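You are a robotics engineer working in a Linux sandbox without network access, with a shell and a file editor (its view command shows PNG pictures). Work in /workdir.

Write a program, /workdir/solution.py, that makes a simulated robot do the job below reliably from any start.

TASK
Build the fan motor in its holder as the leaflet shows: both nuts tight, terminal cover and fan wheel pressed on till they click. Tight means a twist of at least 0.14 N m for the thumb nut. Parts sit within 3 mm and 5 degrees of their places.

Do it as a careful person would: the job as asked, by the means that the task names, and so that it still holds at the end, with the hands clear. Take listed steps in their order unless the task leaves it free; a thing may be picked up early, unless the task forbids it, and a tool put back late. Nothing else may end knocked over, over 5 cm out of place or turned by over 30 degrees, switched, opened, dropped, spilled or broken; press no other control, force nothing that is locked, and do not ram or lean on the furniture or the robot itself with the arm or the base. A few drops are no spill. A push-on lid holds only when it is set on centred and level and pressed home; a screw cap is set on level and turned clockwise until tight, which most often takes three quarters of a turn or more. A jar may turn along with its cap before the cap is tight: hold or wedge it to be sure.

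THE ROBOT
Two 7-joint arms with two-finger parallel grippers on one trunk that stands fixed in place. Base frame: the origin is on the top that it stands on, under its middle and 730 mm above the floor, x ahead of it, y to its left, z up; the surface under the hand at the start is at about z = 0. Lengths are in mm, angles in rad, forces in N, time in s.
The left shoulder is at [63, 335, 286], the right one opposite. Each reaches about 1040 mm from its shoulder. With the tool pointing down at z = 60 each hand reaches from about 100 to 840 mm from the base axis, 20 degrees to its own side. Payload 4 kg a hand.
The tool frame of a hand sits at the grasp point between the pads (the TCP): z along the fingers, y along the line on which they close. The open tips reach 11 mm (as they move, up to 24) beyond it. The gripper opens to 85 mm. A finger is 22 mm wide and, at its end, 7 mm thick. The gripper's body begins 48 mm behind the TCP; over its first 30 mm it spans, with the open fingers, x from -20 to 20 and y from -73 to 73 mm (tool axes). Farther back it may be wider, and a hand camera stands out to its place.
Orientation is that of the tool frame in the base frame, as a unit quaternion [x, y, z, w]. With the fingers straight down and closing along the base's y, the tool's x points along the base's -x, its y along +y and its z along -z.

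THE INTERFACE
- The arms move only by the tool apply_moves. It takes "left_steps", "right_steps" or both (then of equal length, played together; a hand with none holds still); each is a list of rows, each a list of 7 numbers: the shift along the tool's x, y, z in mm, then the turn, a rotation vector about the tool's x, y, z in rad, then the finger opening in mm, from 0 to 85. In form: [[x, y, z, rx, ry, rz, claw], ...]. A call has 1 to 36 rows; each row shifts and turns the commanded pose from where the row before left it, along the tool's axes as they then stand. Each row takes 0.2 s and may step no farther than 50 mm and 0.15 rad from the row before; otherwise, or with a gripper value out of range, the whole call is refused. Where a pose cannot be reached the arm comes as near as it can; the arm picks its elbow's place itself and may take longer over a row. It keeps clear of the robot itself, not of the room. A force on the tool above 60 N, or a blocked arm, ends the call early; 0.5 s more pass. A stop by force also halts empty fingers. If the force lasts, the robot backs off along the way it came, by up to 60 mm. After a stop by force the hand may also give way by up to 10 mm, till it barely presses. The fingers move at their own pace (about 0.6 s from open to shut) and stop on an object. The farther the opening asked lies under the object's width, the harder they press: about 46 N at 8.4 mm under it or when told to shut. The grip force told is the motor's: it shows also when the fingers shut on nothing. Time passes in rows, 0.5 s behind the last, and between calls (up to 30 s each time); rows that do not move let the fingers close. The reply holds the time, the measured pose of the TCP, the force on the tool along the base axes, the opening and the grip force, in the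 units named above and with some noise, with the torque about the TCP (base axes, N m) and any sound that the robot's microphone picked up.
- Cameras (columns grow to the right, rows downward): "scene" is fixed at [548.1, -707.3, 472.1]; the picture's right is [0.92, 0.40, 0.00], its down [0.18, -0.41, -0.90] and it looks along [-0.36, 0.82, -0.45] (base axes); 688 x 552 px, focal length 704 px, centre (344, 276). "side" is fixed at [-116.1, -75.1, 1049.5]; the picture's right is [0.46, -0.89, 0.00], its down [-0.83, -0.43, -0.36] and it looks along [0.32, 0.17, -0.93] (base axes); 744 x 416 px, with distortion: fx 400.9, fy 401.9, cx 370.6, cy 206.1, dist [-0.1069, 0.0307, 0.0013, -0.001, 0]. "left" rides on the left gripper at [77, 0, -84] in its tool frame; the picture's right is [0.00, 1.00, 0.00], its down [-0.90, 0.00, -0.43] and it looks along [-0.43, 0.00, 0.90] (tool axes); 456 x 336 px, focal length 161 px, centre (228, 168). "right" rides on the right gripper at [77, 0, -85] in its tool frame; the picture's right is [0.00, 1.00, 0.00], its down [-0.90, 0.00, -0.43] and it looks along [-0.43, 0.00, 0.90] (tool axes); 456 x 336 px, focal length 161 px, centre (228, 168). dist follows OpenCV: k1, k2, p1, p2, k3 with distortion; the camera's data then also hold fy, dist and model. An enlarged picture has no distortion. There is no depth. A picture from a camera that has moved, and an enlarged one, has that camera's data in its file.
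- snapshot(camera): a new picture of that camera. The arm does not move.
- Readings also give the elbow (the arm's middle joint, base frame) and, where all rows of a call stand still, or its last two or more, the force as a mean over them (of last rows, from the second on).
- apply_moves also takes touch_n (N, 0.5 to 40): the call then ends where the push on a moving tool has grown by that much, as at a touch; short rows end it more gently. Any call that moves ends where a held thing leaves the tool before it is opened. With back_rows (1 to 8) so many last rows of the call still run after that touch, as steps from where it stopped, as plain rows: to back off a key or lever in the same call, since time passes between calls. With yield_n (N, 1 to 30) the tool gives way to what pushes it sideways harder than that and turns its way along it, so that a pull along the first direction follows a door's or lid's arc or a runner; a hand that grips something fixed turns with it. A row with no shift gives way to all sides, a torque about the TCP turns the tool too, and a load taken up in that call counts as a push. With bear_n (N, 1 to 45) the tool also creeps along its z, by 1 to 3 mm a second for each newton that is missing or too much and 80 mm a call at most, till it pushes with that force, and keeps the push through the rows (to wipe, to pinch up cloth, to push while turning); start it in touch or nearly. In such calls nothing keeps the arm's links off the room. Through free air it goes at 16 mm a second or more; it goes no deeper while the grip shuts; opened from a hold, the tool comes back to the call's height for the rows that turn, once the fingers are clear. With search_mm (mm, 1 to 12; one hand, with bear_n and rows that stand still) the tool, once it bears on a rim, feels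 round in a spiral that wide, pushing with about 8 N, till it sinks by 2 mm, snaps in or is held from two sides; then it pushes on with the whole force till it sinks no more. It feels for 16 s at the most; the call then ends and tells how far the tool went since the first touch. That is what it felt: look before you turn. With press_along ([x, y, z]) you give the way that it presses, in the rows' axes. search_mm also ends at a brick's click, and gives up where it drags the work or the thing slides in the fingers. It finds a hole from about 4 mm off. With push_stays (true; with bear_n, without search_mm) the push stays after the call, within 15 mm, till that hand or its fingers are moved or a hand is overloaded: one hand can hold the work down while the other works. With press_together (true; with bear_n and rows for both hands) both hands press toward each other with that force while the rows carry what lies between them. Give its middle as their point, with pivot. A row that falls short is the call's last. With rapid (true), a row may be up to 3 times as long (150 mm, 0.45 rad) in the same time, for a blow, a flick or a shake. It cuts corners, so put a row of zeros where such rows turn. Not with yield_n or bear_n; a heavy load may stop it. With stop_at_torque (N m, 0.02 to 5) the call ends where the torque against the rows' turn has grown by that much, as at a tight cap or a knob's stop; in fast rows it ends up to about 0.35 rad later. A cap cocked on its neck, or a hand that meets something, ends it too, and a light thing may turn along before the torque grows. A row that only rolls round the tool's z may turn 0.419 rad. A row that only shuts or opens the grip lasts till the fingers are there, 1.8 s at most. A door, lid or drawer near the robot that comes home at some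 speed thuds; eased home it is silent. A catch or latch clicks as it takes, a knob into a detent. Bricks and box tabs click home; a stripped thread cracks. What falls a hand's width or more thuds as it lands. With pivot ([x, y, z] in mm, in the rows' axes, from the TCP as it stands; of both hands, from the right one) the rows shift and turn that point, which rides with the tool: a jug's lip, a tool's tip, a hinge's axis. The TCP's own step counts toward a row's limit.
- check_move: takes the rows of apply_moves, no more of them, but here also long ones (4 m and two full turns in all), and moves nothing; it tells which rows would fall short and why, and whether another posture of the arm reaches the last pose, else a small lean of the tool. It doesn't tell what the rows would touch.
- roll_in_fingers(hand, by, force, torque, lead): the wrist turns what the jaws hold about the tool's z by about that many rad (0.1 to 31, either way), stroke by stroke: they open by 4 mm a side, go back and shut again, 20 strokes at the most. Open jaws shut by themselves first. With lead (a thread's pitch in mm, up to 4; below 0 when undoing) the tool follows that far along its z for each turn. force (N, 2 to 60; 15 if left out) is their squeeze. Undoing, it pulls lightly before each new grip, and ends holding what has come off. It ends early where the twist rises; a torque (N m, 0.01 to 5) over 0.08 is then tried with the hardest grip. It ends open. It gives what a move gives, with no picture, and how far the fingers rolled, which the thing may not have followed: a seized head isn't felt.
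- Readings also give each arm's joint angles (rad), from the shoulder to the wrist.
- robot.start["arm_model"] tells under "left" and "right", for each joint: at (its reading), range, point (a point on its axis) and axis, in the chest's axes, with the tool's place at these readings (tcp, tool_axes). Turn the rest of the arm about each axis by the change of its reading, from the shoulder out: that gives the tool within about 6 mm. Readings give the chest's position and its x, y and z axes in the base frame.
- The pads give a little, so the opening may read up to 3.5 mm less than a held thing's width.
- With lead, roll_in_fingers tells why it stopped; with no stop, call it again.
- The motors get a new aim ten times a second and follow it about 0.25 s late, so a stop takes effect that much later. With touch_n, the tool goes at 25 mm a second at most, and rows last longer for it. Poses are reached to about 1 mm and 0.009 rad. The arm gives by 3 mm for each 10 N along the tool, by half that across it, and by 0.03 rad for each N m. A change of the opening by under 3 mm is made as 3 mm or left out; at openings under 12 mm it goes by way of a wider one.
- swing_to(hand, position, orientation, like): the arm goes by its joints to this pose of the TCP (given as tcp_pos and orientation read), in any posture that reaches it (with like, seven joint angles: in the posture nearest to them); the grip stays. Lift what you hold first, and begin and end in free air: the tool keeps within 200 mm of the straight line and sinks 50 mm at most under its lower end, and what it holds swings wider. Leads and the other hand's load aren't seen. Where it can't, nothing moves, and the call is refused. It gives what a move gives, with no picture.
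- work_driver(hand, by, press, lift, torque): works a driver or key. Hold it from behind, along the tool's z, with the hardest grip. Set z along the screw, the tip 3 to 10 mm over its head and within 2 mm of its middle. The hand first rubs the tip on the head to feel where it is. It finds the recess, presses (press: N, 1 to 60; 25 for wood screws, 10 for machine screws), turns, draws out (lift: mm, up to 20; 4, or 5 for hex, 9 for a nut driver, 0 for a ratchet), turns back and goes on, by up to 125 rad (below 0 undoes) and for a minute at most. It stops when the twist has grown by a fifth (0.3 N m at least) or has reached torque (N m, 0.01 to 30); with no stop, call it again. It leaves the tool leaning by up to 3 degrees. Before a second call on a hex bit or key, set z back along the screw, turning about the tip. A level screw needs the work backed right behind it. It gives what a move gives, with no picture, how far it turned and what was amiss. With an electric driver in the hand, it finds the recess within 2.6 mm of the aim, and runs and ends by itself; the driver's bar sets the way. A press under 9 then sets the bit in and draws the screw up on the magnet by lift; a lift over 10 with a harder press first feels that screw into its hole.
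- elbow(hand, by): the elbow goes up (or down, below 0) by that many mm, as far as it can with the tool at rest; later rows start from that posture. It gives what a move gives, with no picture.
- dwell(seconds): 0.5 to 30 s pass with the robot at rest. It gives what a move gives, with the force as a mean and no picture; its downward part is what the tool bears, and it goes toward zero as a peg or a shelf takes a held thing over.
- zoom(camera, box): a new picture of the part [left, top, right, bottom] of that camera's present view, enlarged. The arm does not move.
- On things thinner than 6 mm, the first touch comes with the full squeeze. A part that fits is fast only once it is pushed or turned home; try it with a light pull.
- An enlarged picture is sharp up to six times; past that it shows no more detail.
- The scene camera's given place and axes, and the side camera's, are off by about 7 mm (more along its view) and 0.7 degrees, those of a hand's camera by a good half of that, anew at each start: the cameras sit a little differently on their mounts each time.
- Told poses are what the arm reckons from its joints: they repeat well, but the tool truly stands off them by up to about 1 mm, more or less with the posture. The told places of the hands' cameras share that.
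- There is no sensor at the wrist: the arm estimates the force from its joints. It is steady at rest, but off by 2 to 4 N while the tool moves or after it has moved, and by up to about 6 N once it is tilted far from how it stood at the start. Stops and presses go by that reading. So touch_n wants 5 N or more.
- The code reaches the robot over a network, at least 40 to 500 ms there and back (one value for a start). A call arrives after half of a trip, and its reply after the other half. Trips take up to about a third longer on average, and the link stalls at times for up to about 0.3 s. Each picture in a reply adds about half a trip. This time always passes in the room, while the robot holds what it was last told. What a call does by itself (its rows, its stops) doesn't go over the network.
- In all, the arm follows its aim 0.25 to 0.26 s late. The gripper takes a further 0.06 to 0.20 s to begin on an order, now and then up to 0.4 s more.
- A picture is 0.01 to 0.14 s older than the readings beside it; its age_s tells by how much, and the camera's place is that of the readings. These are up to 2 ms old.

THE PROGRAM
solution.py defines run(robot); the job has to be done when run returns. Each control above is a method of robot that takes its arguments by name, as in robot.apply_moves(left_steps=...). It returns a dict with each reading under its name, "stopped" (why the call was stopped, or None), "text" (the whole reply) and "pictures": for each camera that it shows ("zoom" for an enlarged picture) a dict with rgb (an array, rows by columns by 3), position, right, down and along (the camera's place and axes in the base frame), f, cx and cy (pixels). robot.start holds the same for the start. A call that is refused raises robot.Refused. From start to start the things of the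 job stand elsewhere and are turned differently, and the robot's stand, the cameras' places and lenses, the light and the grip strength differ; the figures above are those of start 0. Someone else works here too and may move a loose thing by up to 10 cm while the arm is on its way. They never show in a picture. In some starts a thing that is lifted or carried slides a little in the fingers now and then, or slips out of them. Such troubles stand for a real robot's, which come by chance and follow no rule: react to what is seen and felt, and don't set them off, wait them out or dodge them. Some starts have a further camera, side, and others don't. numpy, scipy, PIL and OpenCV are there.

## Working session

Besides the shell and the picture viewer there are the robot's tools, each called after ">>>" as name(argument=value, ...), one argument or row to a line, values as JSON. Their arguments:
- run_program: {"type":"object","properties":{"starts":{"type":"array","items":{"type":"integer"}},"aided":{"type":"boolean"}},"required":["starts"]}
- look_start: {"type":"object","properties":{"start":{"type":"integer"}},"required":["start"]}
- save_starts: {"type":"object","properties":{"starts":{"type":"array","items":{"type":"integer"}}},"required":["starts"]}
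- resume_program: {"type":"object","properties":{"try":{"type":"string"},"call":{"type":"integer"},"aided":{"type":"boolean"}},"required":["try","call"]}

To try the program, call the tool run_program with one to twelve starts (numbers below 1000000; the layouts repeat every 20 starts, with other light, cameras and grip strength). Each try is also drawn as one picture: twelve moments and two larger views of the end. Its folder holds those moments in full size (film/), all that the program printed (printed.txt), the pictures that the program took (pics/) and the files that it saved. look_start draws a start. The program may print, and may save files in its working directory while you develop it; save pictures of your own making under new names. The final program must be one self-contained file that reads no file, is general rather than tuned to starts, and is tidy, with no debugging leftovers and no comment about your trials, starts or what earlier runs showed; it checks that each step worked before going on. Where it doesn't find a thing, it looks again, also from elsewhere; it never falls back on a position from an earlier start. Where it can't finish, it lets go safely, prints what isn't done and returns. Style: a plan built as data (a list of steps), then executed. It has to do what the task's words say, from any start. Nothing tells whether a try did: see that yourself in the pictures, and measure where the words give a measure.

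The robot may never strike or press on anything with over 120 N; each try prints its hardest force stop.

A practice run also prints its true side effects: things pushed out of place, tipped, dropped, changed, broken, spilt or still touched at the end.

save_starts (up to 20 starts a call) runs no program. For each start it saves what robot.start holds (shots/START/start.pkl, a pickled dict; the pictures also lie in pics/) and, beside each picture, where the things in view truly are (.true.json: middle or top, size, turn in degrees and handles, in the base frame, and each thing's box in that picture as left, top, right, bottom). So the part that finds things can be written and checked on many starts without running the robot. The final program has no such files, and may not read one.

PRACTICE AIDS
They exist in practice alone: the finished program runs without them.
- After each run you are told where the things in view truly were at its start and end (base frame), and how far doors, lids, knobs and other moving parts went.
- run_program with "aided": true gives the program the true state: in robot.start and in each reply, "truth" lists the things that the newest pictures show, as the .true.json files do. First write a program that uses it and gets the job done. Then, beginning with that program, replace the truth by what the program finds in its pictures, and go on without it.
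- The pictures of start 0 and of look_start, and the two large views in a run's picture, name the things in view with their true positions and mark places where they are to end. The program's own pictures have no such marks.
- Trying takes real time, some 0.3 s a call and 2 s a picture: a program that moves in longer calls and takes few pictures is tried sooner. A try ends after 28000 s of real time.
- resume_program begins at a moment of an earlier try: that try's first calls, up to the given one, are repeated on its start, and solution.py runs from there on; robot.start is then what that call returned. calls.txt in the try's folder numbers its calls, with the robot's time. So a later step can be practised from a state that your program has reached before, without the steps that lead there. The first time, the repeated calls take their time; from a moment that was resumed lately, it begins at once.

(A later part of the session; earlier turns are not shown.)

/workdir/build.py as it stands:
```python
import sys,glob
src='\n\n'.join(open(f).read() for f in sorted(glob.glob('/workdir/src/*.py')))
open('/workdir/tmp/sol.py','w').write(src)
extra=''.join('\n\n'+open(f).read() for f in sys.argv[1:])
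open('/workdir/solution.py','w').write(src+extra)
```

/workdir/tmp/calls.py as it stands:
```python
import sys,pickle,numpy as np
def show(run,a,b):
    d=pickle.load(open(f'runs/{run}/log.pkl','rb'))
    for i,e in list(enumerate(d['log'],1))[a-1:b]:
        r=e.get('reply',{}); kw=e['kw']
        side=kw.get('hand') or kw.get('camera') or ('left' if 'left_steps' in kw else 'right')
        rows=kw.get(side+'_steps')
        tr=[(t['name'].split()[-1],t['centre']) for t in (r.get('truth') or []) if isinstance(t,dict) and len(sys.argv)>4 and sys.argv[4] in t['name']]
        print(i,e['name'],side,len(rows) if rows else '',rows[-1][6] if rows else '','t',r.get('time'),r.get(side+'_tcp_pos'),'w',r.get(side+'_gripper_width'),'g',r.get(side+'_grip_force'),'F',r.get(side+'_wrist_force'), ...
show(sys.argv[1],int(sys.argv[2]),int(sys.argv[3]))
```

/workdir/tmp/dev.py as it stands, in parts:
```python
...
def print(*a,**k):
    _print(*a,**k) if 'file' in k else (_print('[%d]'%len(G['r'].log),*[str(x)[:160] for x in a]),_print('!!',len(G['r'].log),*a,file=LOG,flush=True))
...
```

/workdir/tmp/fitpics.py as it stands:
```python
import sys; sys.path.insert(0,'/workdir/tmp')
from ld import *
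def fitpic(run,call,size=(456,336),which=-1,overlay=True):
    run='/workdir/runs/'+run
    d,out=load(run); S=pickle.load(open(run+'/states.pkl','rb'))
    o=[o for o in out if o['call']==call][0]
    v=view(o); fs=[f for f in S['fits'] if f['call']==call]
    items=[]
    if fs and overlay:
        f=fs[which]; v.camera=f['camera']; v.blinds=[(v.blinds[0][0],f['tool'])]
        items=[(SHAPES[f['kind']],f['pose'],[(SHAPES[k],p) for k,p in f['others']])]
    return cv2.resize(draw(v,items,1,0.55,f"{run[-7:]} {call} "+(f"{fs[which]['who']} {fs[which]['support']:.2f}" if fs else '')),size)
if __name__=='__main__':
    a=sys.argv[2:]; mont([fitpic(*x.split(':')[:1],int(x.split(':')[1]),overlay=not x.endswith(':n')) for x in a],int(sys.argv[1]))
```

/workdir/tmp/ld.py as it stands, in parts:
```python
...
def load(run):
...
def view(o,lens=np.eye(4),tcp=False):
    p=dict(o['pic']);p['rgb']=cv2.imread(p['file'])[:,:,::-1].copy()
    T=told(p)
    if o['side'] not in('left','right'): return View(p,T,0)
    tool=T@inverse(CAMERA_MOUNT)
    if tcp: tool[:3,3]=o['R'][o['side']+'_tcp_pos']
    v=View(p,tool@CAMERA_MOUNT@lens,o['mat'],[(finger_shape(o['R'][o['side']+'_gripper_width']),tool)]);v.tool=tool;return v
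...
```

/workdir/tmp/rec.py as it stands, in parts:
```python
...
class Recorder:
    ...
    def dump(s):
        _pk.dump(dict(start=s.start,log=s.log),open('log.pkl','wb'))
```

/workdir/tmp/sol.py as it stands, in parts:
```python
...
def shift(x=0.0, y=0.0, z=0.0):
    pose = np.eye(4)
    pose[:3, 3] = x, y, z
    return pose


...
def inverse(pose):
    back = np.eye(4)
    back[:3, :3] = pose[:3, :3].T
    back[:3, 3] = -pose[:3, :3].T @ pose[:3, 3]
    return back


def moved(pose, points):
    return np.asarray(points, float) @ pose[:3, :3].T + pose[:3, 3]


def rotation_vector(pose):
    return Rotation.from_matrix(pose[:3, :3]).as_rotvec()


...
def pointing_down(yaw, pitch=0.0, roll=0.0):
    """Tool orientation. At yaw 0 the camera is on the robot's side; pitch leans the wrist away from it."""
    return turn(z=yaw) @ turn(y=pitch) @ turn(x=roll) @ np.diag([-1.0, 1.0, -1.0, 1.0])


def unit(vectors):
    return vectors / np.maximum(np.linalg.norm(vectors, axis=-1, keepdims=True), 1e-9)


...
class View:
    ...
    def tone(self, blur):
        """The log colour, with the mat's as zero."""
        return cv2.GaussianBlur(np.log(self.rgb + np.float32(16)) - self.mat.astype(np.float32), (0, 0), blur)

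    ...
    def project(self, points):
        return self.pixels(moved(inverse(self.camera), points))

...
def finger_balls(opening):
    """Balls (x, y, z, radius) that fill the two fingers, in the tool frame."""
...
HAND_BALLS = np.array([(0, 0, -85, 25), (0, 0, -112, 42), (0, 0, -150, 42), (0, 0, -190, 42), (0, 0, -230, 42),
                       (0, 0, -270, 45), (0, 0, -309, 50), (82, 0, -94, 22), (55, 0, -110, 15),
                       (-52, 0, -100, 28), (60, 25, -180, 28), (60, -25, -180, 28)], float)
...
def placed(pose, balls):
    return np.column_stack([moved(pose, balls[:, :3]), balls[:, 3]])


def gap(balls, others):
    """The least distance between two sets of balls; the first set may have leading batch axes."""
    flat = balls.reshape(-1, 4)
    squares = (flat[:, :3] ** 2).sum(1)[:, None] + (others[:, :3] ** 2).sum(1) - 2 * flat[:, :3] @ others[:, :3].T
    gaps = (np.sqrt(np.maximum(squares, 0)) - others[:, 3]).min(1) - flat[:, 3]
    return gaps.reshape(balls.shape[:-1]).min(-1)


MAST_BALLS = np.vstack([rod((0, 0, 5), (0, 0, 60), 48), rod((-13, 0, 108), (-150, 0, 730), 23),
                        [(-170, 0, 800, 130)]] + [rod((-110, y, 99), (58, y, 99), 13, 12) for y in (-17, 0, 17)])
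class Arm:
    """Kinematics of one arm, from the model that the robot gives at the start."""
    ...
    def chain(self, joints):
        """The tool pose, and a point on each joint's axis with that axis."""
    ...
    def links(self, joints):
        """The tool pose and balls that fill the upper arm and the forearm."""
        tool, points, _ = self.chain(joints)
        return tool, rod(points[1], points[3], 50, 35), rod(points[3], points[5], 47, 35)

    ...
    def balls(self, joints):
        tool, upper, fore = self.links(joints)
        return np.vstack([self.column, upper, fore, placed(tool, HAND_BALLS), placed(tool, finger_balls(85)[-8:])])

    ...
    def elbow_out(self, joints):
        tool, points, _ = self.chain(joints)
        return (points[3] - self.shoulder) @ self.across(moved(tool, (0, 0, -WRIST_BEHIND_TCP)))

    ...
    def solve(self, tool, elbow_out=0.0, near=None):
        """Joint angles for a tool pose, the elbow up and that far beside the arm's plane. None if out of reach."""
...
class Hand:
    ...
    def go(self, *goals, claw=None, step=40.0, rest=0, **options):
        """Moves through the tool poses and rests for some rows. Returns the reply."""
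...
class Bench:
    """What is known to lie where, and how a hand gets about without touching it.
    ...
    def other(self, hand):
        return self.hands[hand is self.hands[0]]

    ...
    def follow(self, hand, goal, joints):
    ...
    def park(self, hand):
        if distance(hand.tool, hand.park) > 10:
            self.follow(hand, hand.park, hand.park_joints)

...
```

```bash
cd /workdir; grep -v "fit calibrate" runs/020_start22/trace.txt | cut -c1-200 | sed -n '4,48p'; python tmp/calls.py 020_start22 100 112 bush | cut -c1-250
```

```text
STEP 2 slide on bush call 65 t 147.8
  pick bush right [192. 165.   0.] lean 0 0 w 16 (0.0, 0.0) cost 0.46 call 65 
   fit pick bush pic 70 [ 0.38 -0.12  0.  ] [0. 0. 0.] sup 0.71 96
   fit pick bush pic 74 [0.06 0.07 0.  ] [0. 0. 0.] sup 0.61 63
    holds 13.7 18.0
   fit watch_held bush pic 80 [-0.29 -0.09 -0.02] [-0.  0.  0.] sup 0.36 64
   fit watch_held bush pic 80 [0.14 0.09 0.03] [ 0.  -0.2  0. ] sup 0.63 61
   fit watch_motor pic 81 [-1.5  -0.49  0.38] [ 0.    0.   -0.07] [] sup 0.74 383
   > 84 lower {'touch_n': 12} at [-28.8   0.2  17.5] F [-0.7 -0.8  2.3] w 14.8  the force on the tool changed by as much as was asked; the   
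   > 85 lower {'bear_n': 14} at [-26.9  -0.8  17.5] F [-0.2 -1.4  4.4] w 14.8  it sank and bears again, or is held from two sides; the com  the right tool went since the first touch: [-1.3, -2.3, 0.0]
   > 86 lower {'bear_n': 14} at [-27.    1.3  17.4] F [1.4 0.1 1.8] w 14.8  it sank and bears again, or is held from two sides; the com  the right tool went since the first touch: [1.4, -0.8, 0.0]
   fit watch_motor pic 90 [0.68 0.58 0.41] [0.   0.   0.02] [] sup 0.82 305
   fit height_on_motor bush pic 91 [ 0.16 -0.05  0.24] [-0.  0.  0.] sup 0.49 80
     likeness 0.49
     height 1.24
STEP 3 slide on bush call 91 t 230.3
  pick bush right [299. 255.   0.] lean 0 0 w 16 (0.0, 0.0) cost 0.89 call 91 
   fit pick bush pic 95 [ 0.38 -0.2   0.  ] [0. 0. 0.] sup 0.78 96
   fit pick bush pic 99 [-0.18  0.17  0.  ] [0. 0. 0.] sup 0.68 63
    holds 13.7 18.4
   fit watch_held bush pic 105 [ 0.05  0.   -0.01] [ 0. -0.  0.] sup 0.67 63
   fit watch_held bush pic 105 [-0.   -0.   -0.16] [ 0.   0.3 -0. ] sup 0.72 62
   fit watch_motor pic 106 [ 0.36  0.11 -0.28] [ 0.    0.   -0.03] [] sup 0.77 512
   > 109 lower {'touch_n': 12} at [28.  -0.1 21.8] F [-0.3 -1.7  4.7] w 10.4  the held thing left the tool; the commanded pose is now the  
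!! 109 slide on bush: the bush has slipped out
  stock 4 stator(435,245) cover(506,-50) nut(188,-33) spacer(279,-99) bridge(313,374) collar(209,-165) spacer(320,-56) strap(189,-284) fan(451,-232) nut(260,106) rotor(298,211) MISSING {'bush': 1}
  stock 8 stator(435,245) bridge(313,374) spacer(319,-57) cover(506,-51) nut(188,-33) nut(260,106) spacer(279,-99) collar(209,-165) strap(189,-284) fan(451,-232) rotor(298,211) bush(336,-314/90)  
  inspect bush calls 178 188 -> [ 336.  -314.2    8. ] tilt 90 {(0, np.float64(0.0)): 0.1, (90, np.float64(1.0)): 0.29}
!! 188 slide on bush: the bush is not where it was seen
  stock 4 stator(435,245) spacer(279,-99) cover(506,-50) spacer(320,-57) collar(209,-165) nut(189,-33) bridge(313,374) strap(189,-284) fan(451,-232) nut(260,106) rotor(299,211) MISSING {'bush': 1}
  stock 8 stator(435,245) bridge(313,373) spacer(279,-99) cover(506,-50) nut(188,-33) spacer(319,-57) nut(260,106) collar(209,-165) strap(189,-284) fan(451,-232) rotor(298,211) bush(228,-314/90)  
  inspect bush calls 257 270 -> [ 227.9 -314.2    8. ] tilt 90 {(0, np.float64(0.0)): 0.15, (90, np.float64(1.0)): 0.32}
!! 270 slide on bush: the bush is not where it was seen
  stock 4 stator(435,245) spacer(320,-57) spacer(279,-99) cover(506,-50) nut(189,-33) collar(209,-165) bridge(313,374) nut(260,105) fan(451,-232) strap(190,-285) rotor(299,211) bush(279,-380/90)  
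  inspect bush calls 304 314 -> [ 279.4 -380.     8. ] tilt 90 {(0, np.float64(0.0)): 0.3, (90, np.float64(1.0)): 0.34}
!! 314 slide on bush: the bush is not where it was seen
  stock 4 stator(435,245) spacer(279,-99) cover(506,-51) spacer(320,-57) nut(189,-33) collar(210,-165) bridge(313,373) strap(189,-284) nut(260,106) fan(451,-232) rotor(299,211) MISSING {'bush': 1}
  stock 8 stator(435,245) bridge(313,374) spacer(279,-99) cover(506,-51) nut(260,106) nut(189,-33) spacer(320,-57) collar(210,-165) strap(189,-284) rotor(298,211) fan(451,-232) bush(195,-314/90)  
  inspect bush calls 383 396 -> [ 195.3 -314.2    8. ] tilt 90 {(0, np.float64(0.0)): 0.14, (90, np.float64(1.0)): 0.31}
!! 396 slide on bush: the bush is not where it was seen
  stock 4 stator(435,245) spacer(279,-99) cover(506,-51) nut(188,-33) spacer(320,-57) collar(209,-165) bridge(313,373) nut(260,105) fan(451,-232) rotor(298,211) strap(189,-284) MISSING {'bush': 1}
  stock 8 stator(435,245) bridge(313,374) spacer(279,-99) nut(260,105) cover(506,-51) nut(188,-33) spacer(320,-57) collar(209,-165) strap(189,-284) rotor(298,211) fan(451,-232) bush(176,-314/90)  
  inspect bush calls 464 471 -> [ 143.7 -315.2    8.1] tilt 88 {(0, np.float64(0.0)): 0.26, (90, np.float64(1.0)): 0.79}
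  pick bush right [ 144. -309.    8.] lean 40 40 w 11.6 [-1.2  0. ] cost 3.45 call 471 staging
   fit pick bush pic 476 [0.44 0.43 0.  ] [ 0.   0.  -0.1] sup 0.69 97
100 apply_moves right 3 11.0 t 242.4 [297.4, 255.8, 40.3] w 13.7 g 18.6 F [1.3, -1.4, 1.7]   [('bush', [340.0, 87.0, 20.0]), ('bush', [298.0, 255.0, 19.0])] 
101 apply_moves right 3 11.0 t 243.6 [297.5, 255.3, 113.2] w 13.7 g 18.4 F [0.4, -0.9, 0.2]   [('bush', [340.0, 87.0, 20.0]), ('bush', [298.0, 254.0, 91.0])] 
102 swing_to right   t 246.2 [340.0, 32.1, 167.4] w 13.7 g 18.2 F [1.1, -1.3, 1.5]   [('bush', [340.0, 87.0, 20.0]), ('bush', [340.0, 31.0, 146.0])] 
103 apply_moves right 1 11.0 t 247.2 [339.3, 33.1, 132.4] w 13.7 g 18.4 F [0.6, -0.7, 1.7]   [('bush', [340.0, 87.0, 20.0]), ('bush', [339.0, 32.0, 111.0])] 
104 apply_moves right 4 11.0 t 248.6 [339.3, 33.1, 132.4] w 13.7 g 18.1 F [0.7, -0.8, 1.7]   [('bush', [340.0, 87.0, 20.0]), ('bush', [339.0, 32.0, 111.0])] 
105 zoom right   t None None w None g None F None   [('bush', [340.0, 87.0, 20.0]), ('bush', [339.0, 32.0, 111.0])] 
106 zoom right   t None None w None g None F None   [('bush', [340.0, 87.0, 20.0]), ('bush', [339.0, 32.0, 111.0])] 
107 apply_moves right 5 11.0 t 250.7 [339.9, 32.0, 124.0] w 13.7 g 18.3 F [0.2, 0.2, 2.5]   [('bush', [340.0, 87.0, 20.0]), ('bush', [340.0, 31.0, 102.0])] 
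108 apply_moves right 36 11.0 t 258.6 [339.4, 32.3, 69.9] w 15.1 g 30.0 F [-1.1, -1.0, 3.0]   [('bush', [340.0, 87.0, 20.0]), ('bush', [339.0, 31.0, 48.0])] 
109 apply_moves right 23 11.0 t 261.7 [339.7, 32.2, 50.2] w 10.4 g 0.1 F [-0.3, -1.7, 4.7] e held thing left the tool; the commanded pose is now the measured one  [('bush', [340.0, 87.0, 20.0]), ('bush', [340.0, 31.0, 20.0])] 
110 apply_moves right 8 11.0 t 263.9 [339.1, 32.2, 142.4] w 10.4 g 0.0 F [0.3, -1.2, -0.2]   [('bush', [340.0, 87.0, 20.0]), ('bush', [340.0, 31.0, 20.0])] 
111 swing_to right   t 273.4 [400.1, -370.3, 470.5] w 10.4 g 0.0 F [0.6, -0.1, 0.1]   [('bush', [340.0, 87.0, 20.0]), ('bush', [340.0, 31.0, 20.0])] 
112 swing_to left   t 288.1 [216.8, 215.4, 365.7] w 85.1 g 0.0 F [0.9, -2.2, 0.9]   [('bush', [340.0, 87.0, 20.0]), ('bush', [340.0, 31.0, 20.0])] 
```

```bash
cd /workdir && grep -n "STEP 13" runs/020_start25/trace.txt; sed -n '/STEP 13/,$p' runs/020_start25/trace.txt | cut -c1-200 | head -12; python tmp/calls.py 020_start25 336 348 | cut -c1-220
```

```text
150:STEP 13 slide on nut call 339 t 729.5
STEP 13 slide on nut call 339 t 729.5
  pick nut left [  14. -210.    0.] lean 0 0 w 21.5 (0.0, 0.0) cost 0.61 call 339 
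!! 344 slide on nut: the left arm fell short
  stock 4 nut(14,-210) cover(218,-70) fan(296,-159)  
  inspect nut calls 379 381 -> [  14.4 -210.1    9.8] tilt 0 {}
!! 381 slide on nut: there is no free way for the left hand
  stock 4 cover(218,-70) nut(16,-212) fan(296,-159)  
  inspect nut calls 414 416 -> [  15.9 -211.7    9.8] tilt 0 {}
!! 416 slide on nut: there is no free way for the left hand
  stock 4 nut(16,-211) cover(220,-72) fan(296,-159)  
  inspect nut calls 449 451 -> [  16.5 -211.4    9.8] tilt 0 {}
!! 451 slide on nut: there is no free way for the left hand
336 apply_moves right 4 32.5 t 728.5 [239.4, 90.1, 151.1] w 32.5 g 0.0 F [0.4, -1.6, 0.5]    
337 apply_moves right 2 32.5 t 729.5 [239.4, 90.1, 150.8] w 32.5 g 0.0 F [0.4, -1.6, 0.6]    
338 zoom right   t None None w None g None F None    
339 zoom right   t None None w None g None F None    
340 apply_moves left 1 32.5 t 731.3 [400.1, 369.8, 470.0] w 32.8 g 0.0 F [0.6, 0.3, 0.3]    
341 swing_to right   t 740.0 [400.1, -370.1, 470.2] w 32.5 g 0.1 F [-1.4, -0.4, -0.5]    
342 swing_to left   t 746.9 [250.1, -0.2, 199.7] w 32.8 g 0.0 F [1.2, 0.6, -0.7]    
343 swing_to left   t 751.1 [14.4, -210.0, 260.4] w 32.8 g 0.0 F [0.6, 0.2, -0.3]    
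344 apply_moves left 4 32.5 t 751.8 [14.6, -210.0, 240.6] w 32.8 g 0.0 F [-0.6, 0.1, -0.9]    
345 apply_moves left 4 32.5 t 753.3 [14.2, -209.6, 275.8] w 32.8 g 0.1 F [2.1, 0.6, 0.0]    
346 swing_to left   t 757.5 [249.9, 0.3, 200.1] w 32.8 g 0.0 F [1.0, 0.4, -0.8]    
347 swing_to left   t 766.7 [216.8, 214.9, 366.2] w 32.8 g 0.1 F [1.1, 1.1, -1.2]    
348 apply_moves left 3 85.0 t 768.3 [216.8, 214.9, 365.7] w 85.3 g 0.0 F [1.2, 1.2, -1.1]    
```

```bash
cd /workdir && python - <<'E'
import sys; sys.path.insert(0,'tmp')
from ld import *
d=pickle.load(open('runs/020_start25/log.pkl','rb'))
for i in (343,344):
    e=d['log'][i-1]; r=e['reply']; print(i,{k:v for k,v in e['kw'].items()}); print(r['stopped'],[l for l in r['text'].split('\n') if not l.startswith(('left_w','left_f','left_g','right_w','right_f','right_g','chest','time'))])
r=d['log'][343]['reply']; A={s:Arm(s,d['start']) for s in('left','right')}
t,up,fo=A['left'].links(np.array(r['left_joint angles'])); tr,ur,fr=A['right'].links(np.array(r['right_joint angles']))
B=placed(t,np.vstack([HAND_BALLS,finger_balls(33)]))
print(t.round(2)); print('hand-col',gap(B,A['right'].column),'hand-upper',gap(B,ur),'fore-upper',gap(fo,ur),'hand-mast',gap(B,MAST_BALLS),'fore-mast',gap(fo,MAST_BALLS),'up-mast',gap(up,MAST_BALLS))
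print(A['right'].chain(np.array(r['right_joint angles']))[1].round())
E
python tmp/fitpics.py 3 020_start22:188:n 020_start22:471:n 020_start22:476
```

```text
343 {'hand': 'left', 'position': [14.472303235908685, -209.9803980781295, 261.07780983941336], 'like': [1.678359876327159, 0.5886103502692471, 0.04723571109273607, 1.190814305103538, -0.02681725606073097, 1.3624346654597126, -1.6331160297699918], 'orientation': [1.0, -6.123233995736766e-17, 0.0, 0.0]}
None ['left_tcp_pos: [14.4, -210.0, 260.4]', 'left_orientation: [1.0, -0.001, 0.001, -0.002]', 'left_joint angles: [1.689, 0.593, 0.068, 1.185, -0.038, 1.368, -1.623]', 'left_elbow: [37.1, 96.1, 635.2]', 'right_tcp_pos: [400.1, -370.0, 470.1]', 'right_orientation: [-0.345, 0.938, -0.002, -0.002]', 'right_joint angles: [0.079, 0.086, 0.223, 1.248, -0.014, 1.812, -2.295]', 'right_elbow: [97.2, -333.0, 704.9]']
344 {'left_steps': [[0.0, 0.0, 35.0, 0.0, 0.0, 0.0, 32.5], [0.0, 0.0, 35.0, 0.0, 0.0, 0.0, 32.5], [0.0, 0.0, 35.0, 0.0, 0.0, 0.0, 32.5], [0.0, 0.0, 35.0, 0.0, 0.0, 0.0, 32.5]]}
None ['left_tcp_pos: [14.6, -210.0, 240.6]', 'left_orientation: [1.0, -0.001, 0.0, -0.002]', 'left_joint angles: [1.688, 0.604, 0.066, 1.23, -0.038, 1.312, -1.623]', 'left_elbow: [37.1, 91.8, 631.9]', 'left hand out of reach, approached as far as the arm can: row 1 (row 1: the arm would meet the other arm; short by 15.0 mm and 0.0 rad)', 'right_tcp_pos: [400.1, -370.0, 470.1]', 'right_orientation: [-0.345, 0.938, -0.002, -0.002]', 'right_joint angles: [0.079, 0.086, 0.223, 1.248, -0.014, 1.812, -2.295]', 'right_elbow: [97.2, -333.0, 704.9]', "left joints allow a turn about the tool's z of: [0.524, 0.0]"]
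[[   1.     -0.      0.     15.17]
 [  -0.     -1.      0.   -210.2 ]
 [   0.     -0.     -1.    240.82]
 [   0.      0.      0.      1.  ]]
hand-col 15.568122155803934 hand-upper 20.23338070566402 fore-upper 43.64360084154015 hand-mast 132.81876682703432 fore-mast 79.53675898081488 up-mast 102.27356156217303
[[  60. -330.  158.]
 [  61. -335.  286.]
 [  79. -340.  496.]
 [  98. -333.  705.]
 [ 300. -354.  754.]
 [ 402. -368.  779.]
 [ 401. -369.  612.]]
```

View /workdir/tmp/m.png

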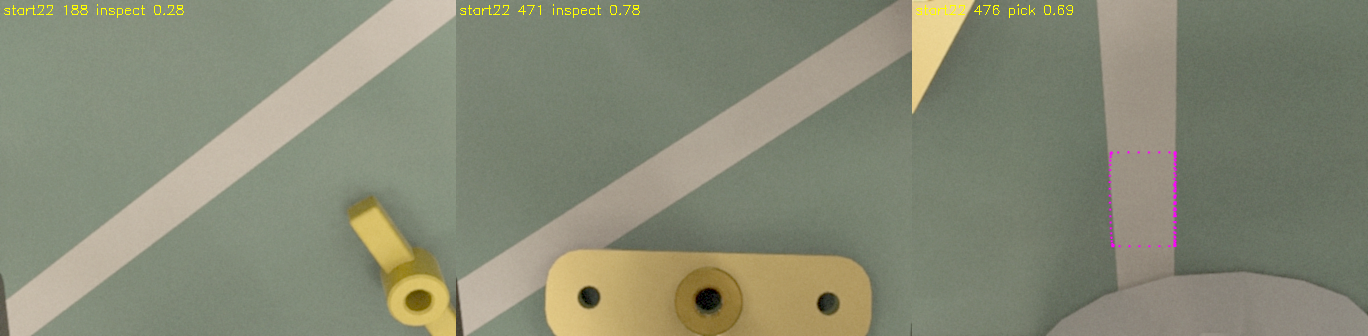

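```bash
cd /workdir && cat > tmp/e3.py <<'E'
# experiment: map the robot's own clearance with check_move
import pickle as _p
def run(robot):
    B=Bench(robot); L,R=B.hands; out=[]
    for h in (R,L): B.park(h)
    def row(a,b,claw):
        d=inverse(a)@b; return [*map(float,d[:3,3]),*map(float,rotation_vector(d)),claw]
    def probe(h,name,centre,phi,z,yaw,pitch,claw,far):
        u=np.array([np.cos(phi),np.sin(phi)])
        S=shift(*(centre+far*u),z)@pointing_down(yaw,pitch); E=shift(*(centre+20*u),z)@pointing_down(yaw,pitch)
        H=shift(z=120)@S
        rows=[row(h.aim,H,claw),row(H,S,claw),row(S,E,claw)]
        try: t=robot.check_move(**{h.side+'_steps':rows})['text']
        except robot.Refused as e: t='REFUSED '+str(e)
        out.append(dict(side=h.side,name=name,S=S,E=E,claw=claw,text=t,phi=phi,z=z,yaw=yaw,pitch=pitch,joints=h.joints,other=B.other(h).joints))
    for h in (L,R):
        s=h.sign
        for yaw0 in (np.pi*0.75,-np.pi*0.75,np.pi*.25,-np.pi*.25):
            T=shift(260,-60*s,260)@pointing_down(yaw0*s); q=h.arm.solve(T)
            if q is None: continue
            B.follow(h,T,q)
            for dy in (-np.pi/4,0):
                yaw=(yaw0+dy)*s
                for claw in (30.,85.):
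                    if claw==85 and h is R: continue
                    h.go(claw=claw,rest=3)
                    for z in (25,110):
                        for phi in (1.75,1.3,0.8): probe(h,'other',np.array([60,-330*s]),phi*s,z,yaw,0,claw,210)
                        for phi in (0,-0.8,-1.4): probe(h,'mast',np.array([0,0]),phi*s,z,yaw,0,claw,220)
        B.park(h)
    _p.dump((robot.start['arm_model'],{k:v for k,v in robot.start.items() if k!='pictures'},out),open('probe.pkl','wb'))
    print(len(out),out[0]['text'][:600])
E
python build.py tmp/e3.py; python - <<'E'
import sys; sys.path.insert(0,'/workdir/tmp')
from ld import *
# tones of bush pixels and of tape, from hover pictures
for run in sorted(glob.glob('/workdir/runs/019_*')+glob.glob('/workdir/runs/017_*')):
    S=pickle.load(open(run+'/states.pkl','rb')); d,out=load(run)
    f=[f for f in S['fits'] if f['kind']=='bush' and f['who']=='pick'][0]
    o=[o for o in out if o['call']==f['call']][0]; v=view(o); v.camera=f['camera']
    P=moved(f['pose'],[(5.5*np.cos(a),5.5*np.sin(a),11.6) for a in np.arange(0,6.2,.2)]); u=v.project(P).round().astype(int)
    t=v.tone(.7)[u[:,1],u[:,0]]; print(run[-7:],np.median(t,0),t[:,1].max().round(2),end=' | ')
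E
```

```text
start20 [-0.63 -0.82 -0.7 ] -0.73 | start21 [-0.7  -0.91 -0.78] -0.86 | start22 [-0.59 -0.78 -0.67] -0.73 | start23 [-0.62 -0.83 -0.71] -0.8 | start24 [-0.61 -0.81 -0.68] -0.76 | start25 [-0.48 -0.68 -0.56] -0.66 | start22 [-0.61 -0.81 -0.69] -0.78 | start24 [-0.59 -0.8  -0.67] -0.72 | start25 [-0.51 -0.71 -0.6 ] -0.68 | start26 [-0.68 -0.9  -0.76] -0.84 | start27 [-0.51 -0.71 -0.59] -0.64 | start28 [-0.69 -0.89 -0.76] -0.84 | start29 [-0.49 -0.69 -0.56] -0.59 | start30 [-0.75 -0.95 -0.83] -0.91 | start31 [-0.9  -1.11 -1.  ] -1.06 | start32 [-0.73 -0.93 -0.8 ] -0.82 | start33 [-0.63 -0.84 -0.72] -0.79 | start34 [-0.62 -0.84 -0.7 ] -0.78 | 
```

>>> run_program(
  starts=[25],
  aided=true,
)

```text
start 25: the program ran to its end; ended at 153 s after 324 calls; force stops 0; side effects: none; picture: runs/021_start25/film.png
truly, at the start (base frame, mm): rubber bush middle [157.0, -47.0, 6.0], turned -90.0 degrees; blue spacer middle [147.0, 66.0, 10.0], turned -58.0 degrees; rubber bush middle [154.0, -94.0, 6.0], turned -4.0 degrees; blue spacer middle [80.0, -204.0, 10.0], turned 124.0 degrees; grey bearing bridge middle [151.0, 267.0, 7.0], turned -138.0 degrees; stator middle [348.0, 232.0, 15.0], turned 113.0 degrees; rotor middle [82.0, 66.0, 38.0], turned -161.0 degrees; orange thrust collar middle [87.0, -68.0, 4.0], turned -146.0 degrees; gold bearing strap middle [71.0, -148.0, 6.0], turned -25.0 degrees; thumb nut middle [470.0, -187.0, 10.0], turned -39.0 degrees; thumb nut middle [14.0, -212.0, 10.0], turned -84.0 degrees; terminal cover middle [218.0, -72.0, 7.0], turned -30.0 degrees; fan wheel middle [295.0, -167.0, 24.0], turned -84.0 degrees; leaflet middle [561.0, 105.0, 133.0], turned -84.0 degrees; fan bracket middle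 [254.0, 60.0, 49.0], turned -90.0 degrees; leaflet middle [528.0, -580.0, 133.0], turned -90.0 degrees
truly, at the end (base frame, mm): rubber bush middle [157.0, -47.0, 6.0], turned -90.0 degrees; blue spacer middle [147.0, 66.0, 10.0], turned -58.0 degrees; rubber bush middle [154.0, -94.0, 6.0], turned -4.0 degrees; blue spacer middle [80.0, -204.0, 10.0], turned 124.0 degrees; grey bearing bridge middle [151.0, 267.0, 7.0], turned -138.0 degrees; stator middle [348.0, 232.0, 15.0], turned 113.0 degrees; rotor middle [82.0, 66.0, 38.0], turned -161.0 degrees; orange thrust collar middle [87.0, -68.0, 4.0], turned -146.0 degrees; gold bearing strap middle [71.0, -148.0, 6.0], turned -25.0 degrees; thumb nut middle [470.0, -187.0, 10.0], turned -39.0 degrees; thumb nut middle [14.0, -212.0, 10.0], turned -84.0 degrees; terminal cover middle [218.0, -72.0, 7.0], turned -30.0 degrees; fan wheel middle [295.0, -167.0, 24.0], turned -84.0 degrees
288 left hand would fall short: row 3 (row 3: the arm would meet the robot's body; short by 128.0 mm and 0.0 rad; no clear posture reaches the last pose from here)
```

```bash
cd /workdir && cat > tmp/t2.py <<'E'
import sys,re; sys.path.insert(0,'/workdir/tmp')
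from ld import *
_,start,out=pickle.load(open('runs/021_start25/probe.pkl','rb')); A={s:Arm(s,start) for s in('left','right')}
import collections; C=collections.defaultdict(list); data=[]
for o in out:
    m=re.search(r'row (\d): ([^;]*); short by ([\d.]+) mm',o['text'])
    if not m: C['none'].append(0); continue
    if m[1]!='3': C['early '+m[2]].append(0); continue
    u=unit(o['S'][:3,3]-o['E'][:3,3]); T=shift(*(u*float(m[3])))@o['E']
    a=A[o['side']]; b=A['right' if o['side']=='left' else 'left']
    q=a.solve(T,a.elbow_out(o['joints']))
    if q is None: C['unsolved '+m[2]].append(0); continue
    t,up,fo=a.links(q); H=placed(t,HAND_BALLS); F=placed(t,finger_balls(o['claw'])); _,ou,_=b.links(o['other'])
    g=dict(hcol=gap(H,b.column),fcol=gap(F,b.column),hup=gap(H,ou),foreup=gap(fo,np.vstack([ou,b.column])),hmast=gap(H,MAST_BALLS),fmast=gap(F,MAST_BALLS),foremast=gap(fo,MAST_BALLS),upmast=gap(up,MAST_BALLS))
    k=min(g,key=g.get); C[o['name']+' / '+m[2]].append((k,round(g[k]),o['side'][0],o['z'],round(o['phi'],1),round(np.degrees(o['yaw'])),int(o['claw']),tuple(T[:2,3].round().astype(int).tolist())))
    data.append((o,T,q,m[2]))
if __name__=='__main__':
  for k,v in C.items():
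    print(k,len(v))
    if v[0]:
        D=collections.defaultdict(list)
        for x in v: D[(x[0],x[2],x[3],x[4])].append(x[1])
        for kk in sorted(D): print('   ',kk,sorted(D[kk]))
E
python tmp/t2.py
```

```text
other / the arm would meet the robot's body 71
    ('fcol', 'l', 25, 0.8) [-5, -5, 3, 3]
    ('fcol', 'l', 25, 1.3) [-2, -2, 4, 5]
    ('fcol', 'l', 25, 1.8) [-6, -6, 1, 1, 1, 2]
    ('fcol', 'l', 110, 0.8) [-4, -4, 4, 4]
    ('fcol', 'l', 110, 1.3) [-1, -1, 2, 4, 5]
    ('fcol', 'l', 110, 1.8) [-5, -5, 4]
    ('fcol', 'r', 25, -1.8) [1, 1, 2]
    ('fcol', 'r', 25, -1.3) [4, 5]
    ('fcol', 'r', 25, -0.8) [3, 3]
    ('fcol', 'r', 110, -1.8) [3, 3]
    ('fcol', 'r', 110, -1.3) [5, 5]
    ('fcol', 'r', 110, -0.8) [4, 4]
    ('hcol', 'l', 25, 0.8) [-3, -3, 0, 0, 0, 0]
    ('hcol', 'l', 25, 1.3) [-5, -5, 1, 1]
    ('hcol', 'l', 25, 1.8) [-6, -6, -3, -3, -2, -2]
    ('hcol', 'l', 110, 0.8) [-18, -18]
    ('hcol', 'l', 110, 1.3) [-4, -4]
    ('hcol', 'r', 25, -1.8) [-6, -3]
    ('hcol', 'r', 25, -1.3) [-6, 0, 1]
    ('hcol', 'r', 25, -0.8) [-3, 0, 2]
    ('hcol', 'r', 110, -1.3) [-4]
    ('hcol', 'r', 110, -0.8) [-18]
    ('hup', 'l', 110, 0.8) [0]
    ('hup', 'r', 110, -0.8) [0]
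mast / the arm would meet the robot's body 90
    ('fmast', 'l', 25, -1.4) [-5]
    ('fmast', 'l', 25, -0.8) [-26, -26, -25, -25, -21, -21, -13, -12]
    ('fmast', 'l', 25, 0) [-27, -26, -18, -18, -18, -18, -13, -13, -13, -13]
    ('fmast', 'l', 110, -0.8) [-13, -10, -9, -9, -8, -5, -2, -2, -1]
    ('fmast', 'l', 110, 0) [-16, -16, -16, -16, -16, -12, -6, -6, -5, -5]
    ('fmast', 'r', 25, 0) [-27, -18, -18, -18, -18]
    ('fmast', 'r', 25, 0.8) [-25, -25, -11, -11]
    ('fmast', 'r', 110, 0) [-16, -16, -16, -16, -16]
    ('fmast', 'r', 110, 0.8) [-13, -4, -1, -1, -1]
    ('hmast', 'l', 25, -1.4) [-6, -6, -2]
    ('hmast', 'l', 25, -0.8) [-17, -17, -14, -14, -14, -14]
    ('hmast', 'l', 25, 0) [-21, -21, -15, -15]
    ('hmast', 'l', 110, -0.8) [-14, -14, -11, -2, -2]
    ('hmast', 'l', 110, 0) [-18, -18, -5, -5]
    ('hmast', 'r', 25, 0) [-19, -15]
    ('hmast', 'r', 25, 0.8) [-15, -14, -14]
    ('hmast', 'r', 25, 1.4) [-6, -2]
    ('hmast', 'r', 110, 0) [-18, -4]
    ('hmast', 'r', 110, 0.8) [-12, -1]
early the arm would meet the other arm 42
other / the arm would meet the other arm 55
    ('fcol', 'l', 25, 1.3) [-1, 0]
    ('fcol', 'l', 110, 1.3) [3]
    ('fcol', 'l', 110, 1.8) [2, 3, 4]
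    ('fcol', 'r', 25, -1.3) [0]
    ('fcol', 'r', 110, -1.8) [3]
    ('fcol', 'r', 110, -1.3) [2]
    ('hcol', 'l', 25, 0.8) [-19, -19, 6, 6]
    ('hcol', 'l', 25, 1.3) [-9, -9, -1, -1]
    ('hcol', 'l', 25, 1.8) [-11, -11]
    ('hcol', 'l', 110, 0.8) [1, 1, 1, 1, 7, 7]
    ('hcol', 'l', 110, 1.3) [3, 3, 4, 4, 5, 5]
    ('hcol', 'l', 110, 1.8) [-3, -3, 5, 5, 6, 6, 6, 6]
    ('hcol', 'r', 25, -1.8) [-11, -5]
    ('hcol', 'r', 25, -1.3) [-9]
    ('hcol', 'r', 25, -0.8) [-18, 7]
    ('hcol', 'r', 110, -1.8) [-3, 3, 4, 6]
    ('hcol', 'r', 110, -1.3) [4, 5, 5]
    ('hcol', 'r', 110, -0.8) [1, 2, 7]
    ('hup', 'l', 110, 0.8) [-2]
unsolved the arm would meet the robot's body 24
unsolved the arm would meet the other arm 6
```

```bash
cd /workdir && cat > tmp/t3.py <<'E'
from t2 import *
n=0
for o in out:
    m=re.search(r'row (\d): ([^;]*); short by ([\d.]+) mm and ([\d.]+)',o['text'])
    if m and m[1]!='3':
        a=A[o['side']]; b=A['right' if o['side']=='left' else 'left']
        H=shift(z=120)@o['S']; T0=a.chain(o['joints'])[0]
        if m[1]=='1': u=unit(T0[:3,3]-H[:3,3]); T=shift(*(u*float(m[3])))@H
        else: T=shift(z=float(m[3]))@o['S']
        q=a.solve(T,a.elbow_out(o['joints']))
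        n+=1
        if q is None or n%3: continue
        t,up,fo=a.links(q); Hb=placed(t,HAND_BALLS); F=placed(t,finger_balls(o['claw'])); ot,ou,of=b.links(o['other'])
        print(o['side'],o['name'],m[1],m[3],m[4],T[:3,3].round(),round(np.degrees(o['yaw'])),{k:round(v) for k,v in dict(hcol=gap(np.vstack([Hb,F]),b.column),hup=gap(Hb,ou),hfo=gap(Hb,of),hh=gap(Hb,placed(ot,HAND_BALLS)),fo=gap(fo,b.balls(tuple(o['other'])))).items()})
E
PYTHONPATH=tmp python tmp/t3.py
```

```text
Traceback (most recent call last):
  File "/workdir/tmp/t3.py", line 1, in <module>
    from t2 import *
  File "/workdir/tmp/t2.py", line 2, in <module>
    from ld import *
  File "/workdir/tmp/ld.py", line 3, in <module>
    from sol import *
  File "/workdir/tmp/sol.py", line 12, in <module>
    import cv2
ModuleNotFoundError: No module named 'cv2'
```

```bash
cd /workdir && python tmp/t3.py
```

```text
left mast 1 71.0 0.192 [  91. -179.  173.] 90 {'hcol': 4, 'hup': 10, 'hfo': 173, 'hh': 285, 'fo': 58}
left mast 1 10.0 0.0 [  46. -211.  231.] 135 {'hcol': 12, 'hup': -15, 'hfo': 114, 'hh': 283, 'fo': 31}
left mast 1 23.0 0.07 [  55. -205.  154.] -180 {'hcol': 7, 'hup': 32, 'hfo': 180, 'hh': 300, 'fo': 35}
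left mast 1 47.0 0.14 [  76. -190.  235.] -180 {'hcol': 7, 'hup': 43, 'hfo': 118, 'hh': 270, 'fo': 46}
left mast 1 22.0 0.052 [  54. -205.  154.] 0 {'hcol': 7, 'hup': 31, 'hfo': 180, 'hh': 300, 'fo': 34}
left mast 1 47.0 0.14 [  76. -190.  235.] 0 {'hcol': 7, 'hup': 43, 'hfo': 118, 'hh': 270, 'fo': 46}
left mast 1 62.0 0.0 [  84. -184.  169.] 45 {'hcol': 23, 'hup': 13, 'hfo': 174, 'hh': 287, 'fo': 53}
left mast 2 120.0 0.0 [  37. -217.  230.] -45 {'hcol': 12, 'hup': 5, 'hfo': 114, 'hh': 288, 'fo': 28}
right mast 1 57.0 0.175 [ 84. 184. 236.] -90 {'hcol': 9, 'hup': 1, 'hfo': 121, 'hh': 266, 'fo': 52}
right mast 1 22.0 0.052 [ 54. 205. 154.] 180 {'hcol': 6, 'hup': 31, 'hfo': 180, 'hh': 300, 'fo': 34}
right mast 1 22.0 0.052 [ 54. 205. 154.] 0 {'hcol': 6, 'hup': 31, 'hfo': 180, 'hh': 300, 'fo': 34}
right mast 1 11.0 0.0 [ 46. 210. 231.] -45 {'hcol': 17, 'hup': 3, 'hfo': 114, 'hh': 283, 'fo': 31}
right mast 1 4.0 0.0 [ 41. 215. 230.] 45 {'hcol': 14, 'hup': 8, 'hfo': 114, 'hh': 285, 'fo': 29}
```

```bash
cd /workdir && cat tmp/fake.py tmp/dry.py tmp/dry3.py
```

```text
# kinematic stand-in for dry runs: no physics, blank pictures
import pickle,numpy as np,sys
sys.path.insert(0,'/workdir/tmp')
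from sol import *
class Fake:
    class Refused(Exception): pass
    def __init__(s,start):
        s.start=start; s.R={k:v for k,v in start.items() if k!='pictures'}; s.arm={k:Arm(k,start) for k in('left','right')}
        s.T={}
        for k in s.arm:
            T=shift(*start[k+'_tcp_pos']);T[:3,:3]=Rotation.from_quat(start[k+'_orientation']).as_matrix(); s.T[k]=T
    def rep(s,**kw):
        for k,T in s.T.items(): s.R[k+'_tcp_pos']=T[:3,3].tolist(); s.R[k+'_orientation']=Rotation.from_matrix(T[:3,:3]).as_quat().tolist()
        return dict(s.R,stopped=None,text='',pictures={})|kw
    def apply_moves(s,**kw):
        for k in s.arm:
            for r in kw.get(k+'_steps',[]):
                assert np.linalg.norm(r[:3])<=50.01 and len(kw[k+'_steps'])<=36
                s.T[k]=s.T[k]@twist(r); s.R[k+'_gripper_width']=r[6]; s.R['time']+=.2
                q=np.array(s.R[k+'_joint angles']); q=s.arm[k].solve(s.T[k],s.arm[k].elbow_out(q),q)
                if q is None: print('FAKE: out of reach',k,s.T[k][:3,3])
                else: s.R[k+'_joint angles']=q.tolist()
        s.R['time']+=.7
        return s.rep()
    def swing_to(s,hand,position,orientation,like):
        T=shift(*position);T[:3,:3]=Rotation.from_quat(orientation).as_matrix(); s.T[hand]=T
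        s.R['time']+=1+np.abs(np.subtract(like,s.R[hand+'_joint angles'])).max()/.36; s.R[hand+'_joint angles']=like; return s.rep()
    def zoom(s,camera,box):
        C=s.T[camera]@CAMERA_MOUNT; k=456/(box[2]-box[0]); p=s.start['pictures'][camera]
        return s.rep(pictures={'zoom':dict(rgb=np.zeros((336,456,3),np.uint8),position=C[:3,3],right=C[:3,0],down=C[:3,1],along=C[:3,2],f=p['f']*k,cx=(p['cx']-box[0])*k,cy=(p['cy']-box[1])*k)})
import sys,os,time,json,glob,io,contextlib; sys.path.insert(0,'/workdir/tmp')
import ld, sol
from fake import *
from multiprocessing import Pool
BR={15:(289,60),16:(339,10),19:(339,60),5:(239,60),6:(339,10),10:(339,10),11:(339,-40)}
class F2(Fake):
    def apply_moves(s,**kw):
        if 'touch_n' in kw and kw.get('left_steps',kw.get('right_steps'))[0][2]<1.6 : pass
        return super().apply_moves(**kw)|dict(heard='snap' if 'bear_n' in kw else None)
    def roll_in_fingers(s,**kw): s.R['time']+=13; return s.rep(text='rose to the torque')
def fe(sights,sigmas,reaches): return Fit(np.zeros(len(sigmas)),1.,100,np.zeros(len(sigmas)))
def one(L):
    T=ld.truth(L); b=[P for k,P in T if k=='bracket']
    if not b and L not in BR: return f'{L} no bracket'
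    motor=b[0] if b else standing(*BR[L],-np.pi/2)
    runs=glob.glob(f'/workdir/runs/00[89]_start{L}')
    start=pickle.load(open(f'/workdir/shots/{L}/start.pkl','rb'))
    sol.fit_edges=fe; sol.likeness=lambda *a,**k:1.; sol.search_edges=lambda v,e,poses,b: min(poses,key=lambda p:distance(p,np.mean(poses,0))) if len(poses)==225 or len(poses)==441 else poses[2]
    sol.Hand.grips=property(lambda h: h.holding is not None or getattr(h,'_g',0)>0)
    out=[]
    def fb(s,step):
        s.look_round(); s.motor=motor
        for h in reversed(s.hands): s.calibrate(h)
    def fp(s,step=None):
        if s.fitted or s.loose: return
        s.loose=[Thing(k,P@shift(x=-3.6*(k=='fan'))) for k,P in T if k!='bracket']
        if s.missing: out.append(f'missing {dict(s.missing)}')
        if runs:
            d,o=ld.load(runs[0]); s.views=[]
            for x in o:
                if x['tag']=='survey':
                    h=s.hands[x['side']=='right']; q=np.array(x['R'][h.side+'_joint angles']); ot=s.other(h)
                    s.views.append((h,ld.view(x),np.vstack([MAST_BALLS,h.arm.column,*h.arm.links(q)[1:],ot.arm.balls(tuple(x['R'][ot.side+'_joint angles']))])))
            s.map_clutter(); np.save(f'/workdir/tmp/dry/cl{L}.npy',(s.clutter<-3).sum(2))
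    pk=sol.Carrier.__dict__.get('_pk') or sol.Carrier.pick; sol.Carrier._pk=pk
    def pick(s,g):
        out.append(f"{g.thing.kind[:3]}{g.hand.side[0].upper()}"+(f"{180-np.degrees(tilt(g.tool)):.0f}" if tilt(g.tool)<3.1 else '')+('*' if g.goal[2,3]<5 else '')+('E' if g.grip.cost else ''))
        h=g.hand; go=h.go
        def go2(*a,**k):
            r=go(*a,**k)
            if k.get('claw')==g.grip.width-g.grip.squeeze: h._g=1; h.readings[h.side+'_gripper_width']=g.grip.width
            return r
        h.go=go2
        try: pk(s,g)
        finally: del h.go; h._g=0
    sol.Scout.find_bracket=fb; sol.Scout.find_parts=fp; sol.Carrier.pick=pick
    sol.Builder.height_on_motor=lambda s,h,k,p,hi: 0.
    r=F2(start); t=time.time(); buf=io.StringIO()
    with contextlib.redirect_stdout(buf): sol.run(r)
    msg=list(dict.fromkeys(buf.getvalue().strip().split('\n')))
    return f"{L} t={r.R['time']:.0f} cpu={time.time()-t:.0f} "+' '.join(out)+' '+' / '.join(m[:90] for m in msg[:4])
if __name__=='__main__':
    for x in Pool(2).imap(one,[int(a) for a in sys.argv[1:]] or range(20)): print(x,flush=True)
# planner-only test of rearranging
import sys,time; sys.path.insert(0,'/workdir/tmp')
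import ld, sol
from fake import *
L=int(sys.argv[1]); T=ld.truth(L); rng=np.random.default_rng(L)
B=Builder(Fake(pickle.load(open(f'/workdir/shots/{L}/start.pkl','rb'))),[]); B.motor=([P for k,P in T if k=='bracket'] or [standing(239,60,-np.pi/2)])[0]
base=[Thing(k,P) for k,P in T if k!='bracket']
def pick(g): B.loose.remove(g.thing); out.append(f"{g.hand.side[0]}{180-np.degrees(tilt(g.thing.pose@g.tool)):.0f}>{180-np.degrees(tilt(g.goal@g.tool)):.0f}+{(off_table(g.goal@g.tool,g.grip.width)-g.goal@g.tool)[2,3]:.0f}"); B.k=g.thing.kind
def sd(h,goal,p): B.loose.append(Thing(B.k,goal))
B.pick=pick; B.set_down=sd
for kind in FALLS:
  for rest,w in FALLS[kind]:
    res=[]
    for rep in range(3):
        B.loose=list(base); t=[x for x in base if x.kind==kind][0]; B.loose.remove(t)
        while True:
            f=rng.uniform(0,.7); xy=t.pose[:2,3]*(1-f)+B.motor[:2,3]*f+rng.normal(0,15,2); u=Thing(kind,standing(*xy,rng.uniform(0,7))@rest)
            if B.things_gap(placed(u.pose,u.shape.balls))>0: break
        B.loose.append(u); out=[]; t0=time.time()
        try:
            for n in range(5):
                if B.loose[-1].pose[2,2]>.8: break
                B.rearrange(B.loose[-1])
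        except Trouble as e: out.append(f'FAIL{xy.round()} gap{B.things_gap(placed(u.pose,u.shape.balls),u):.0f}')
        res.append(' '.join(out)+f' ({time.time()-t0:.0f}s)')
    print(kind,round(np.degrees(tilt(rest))),' | '.join(res),flush=True)
```

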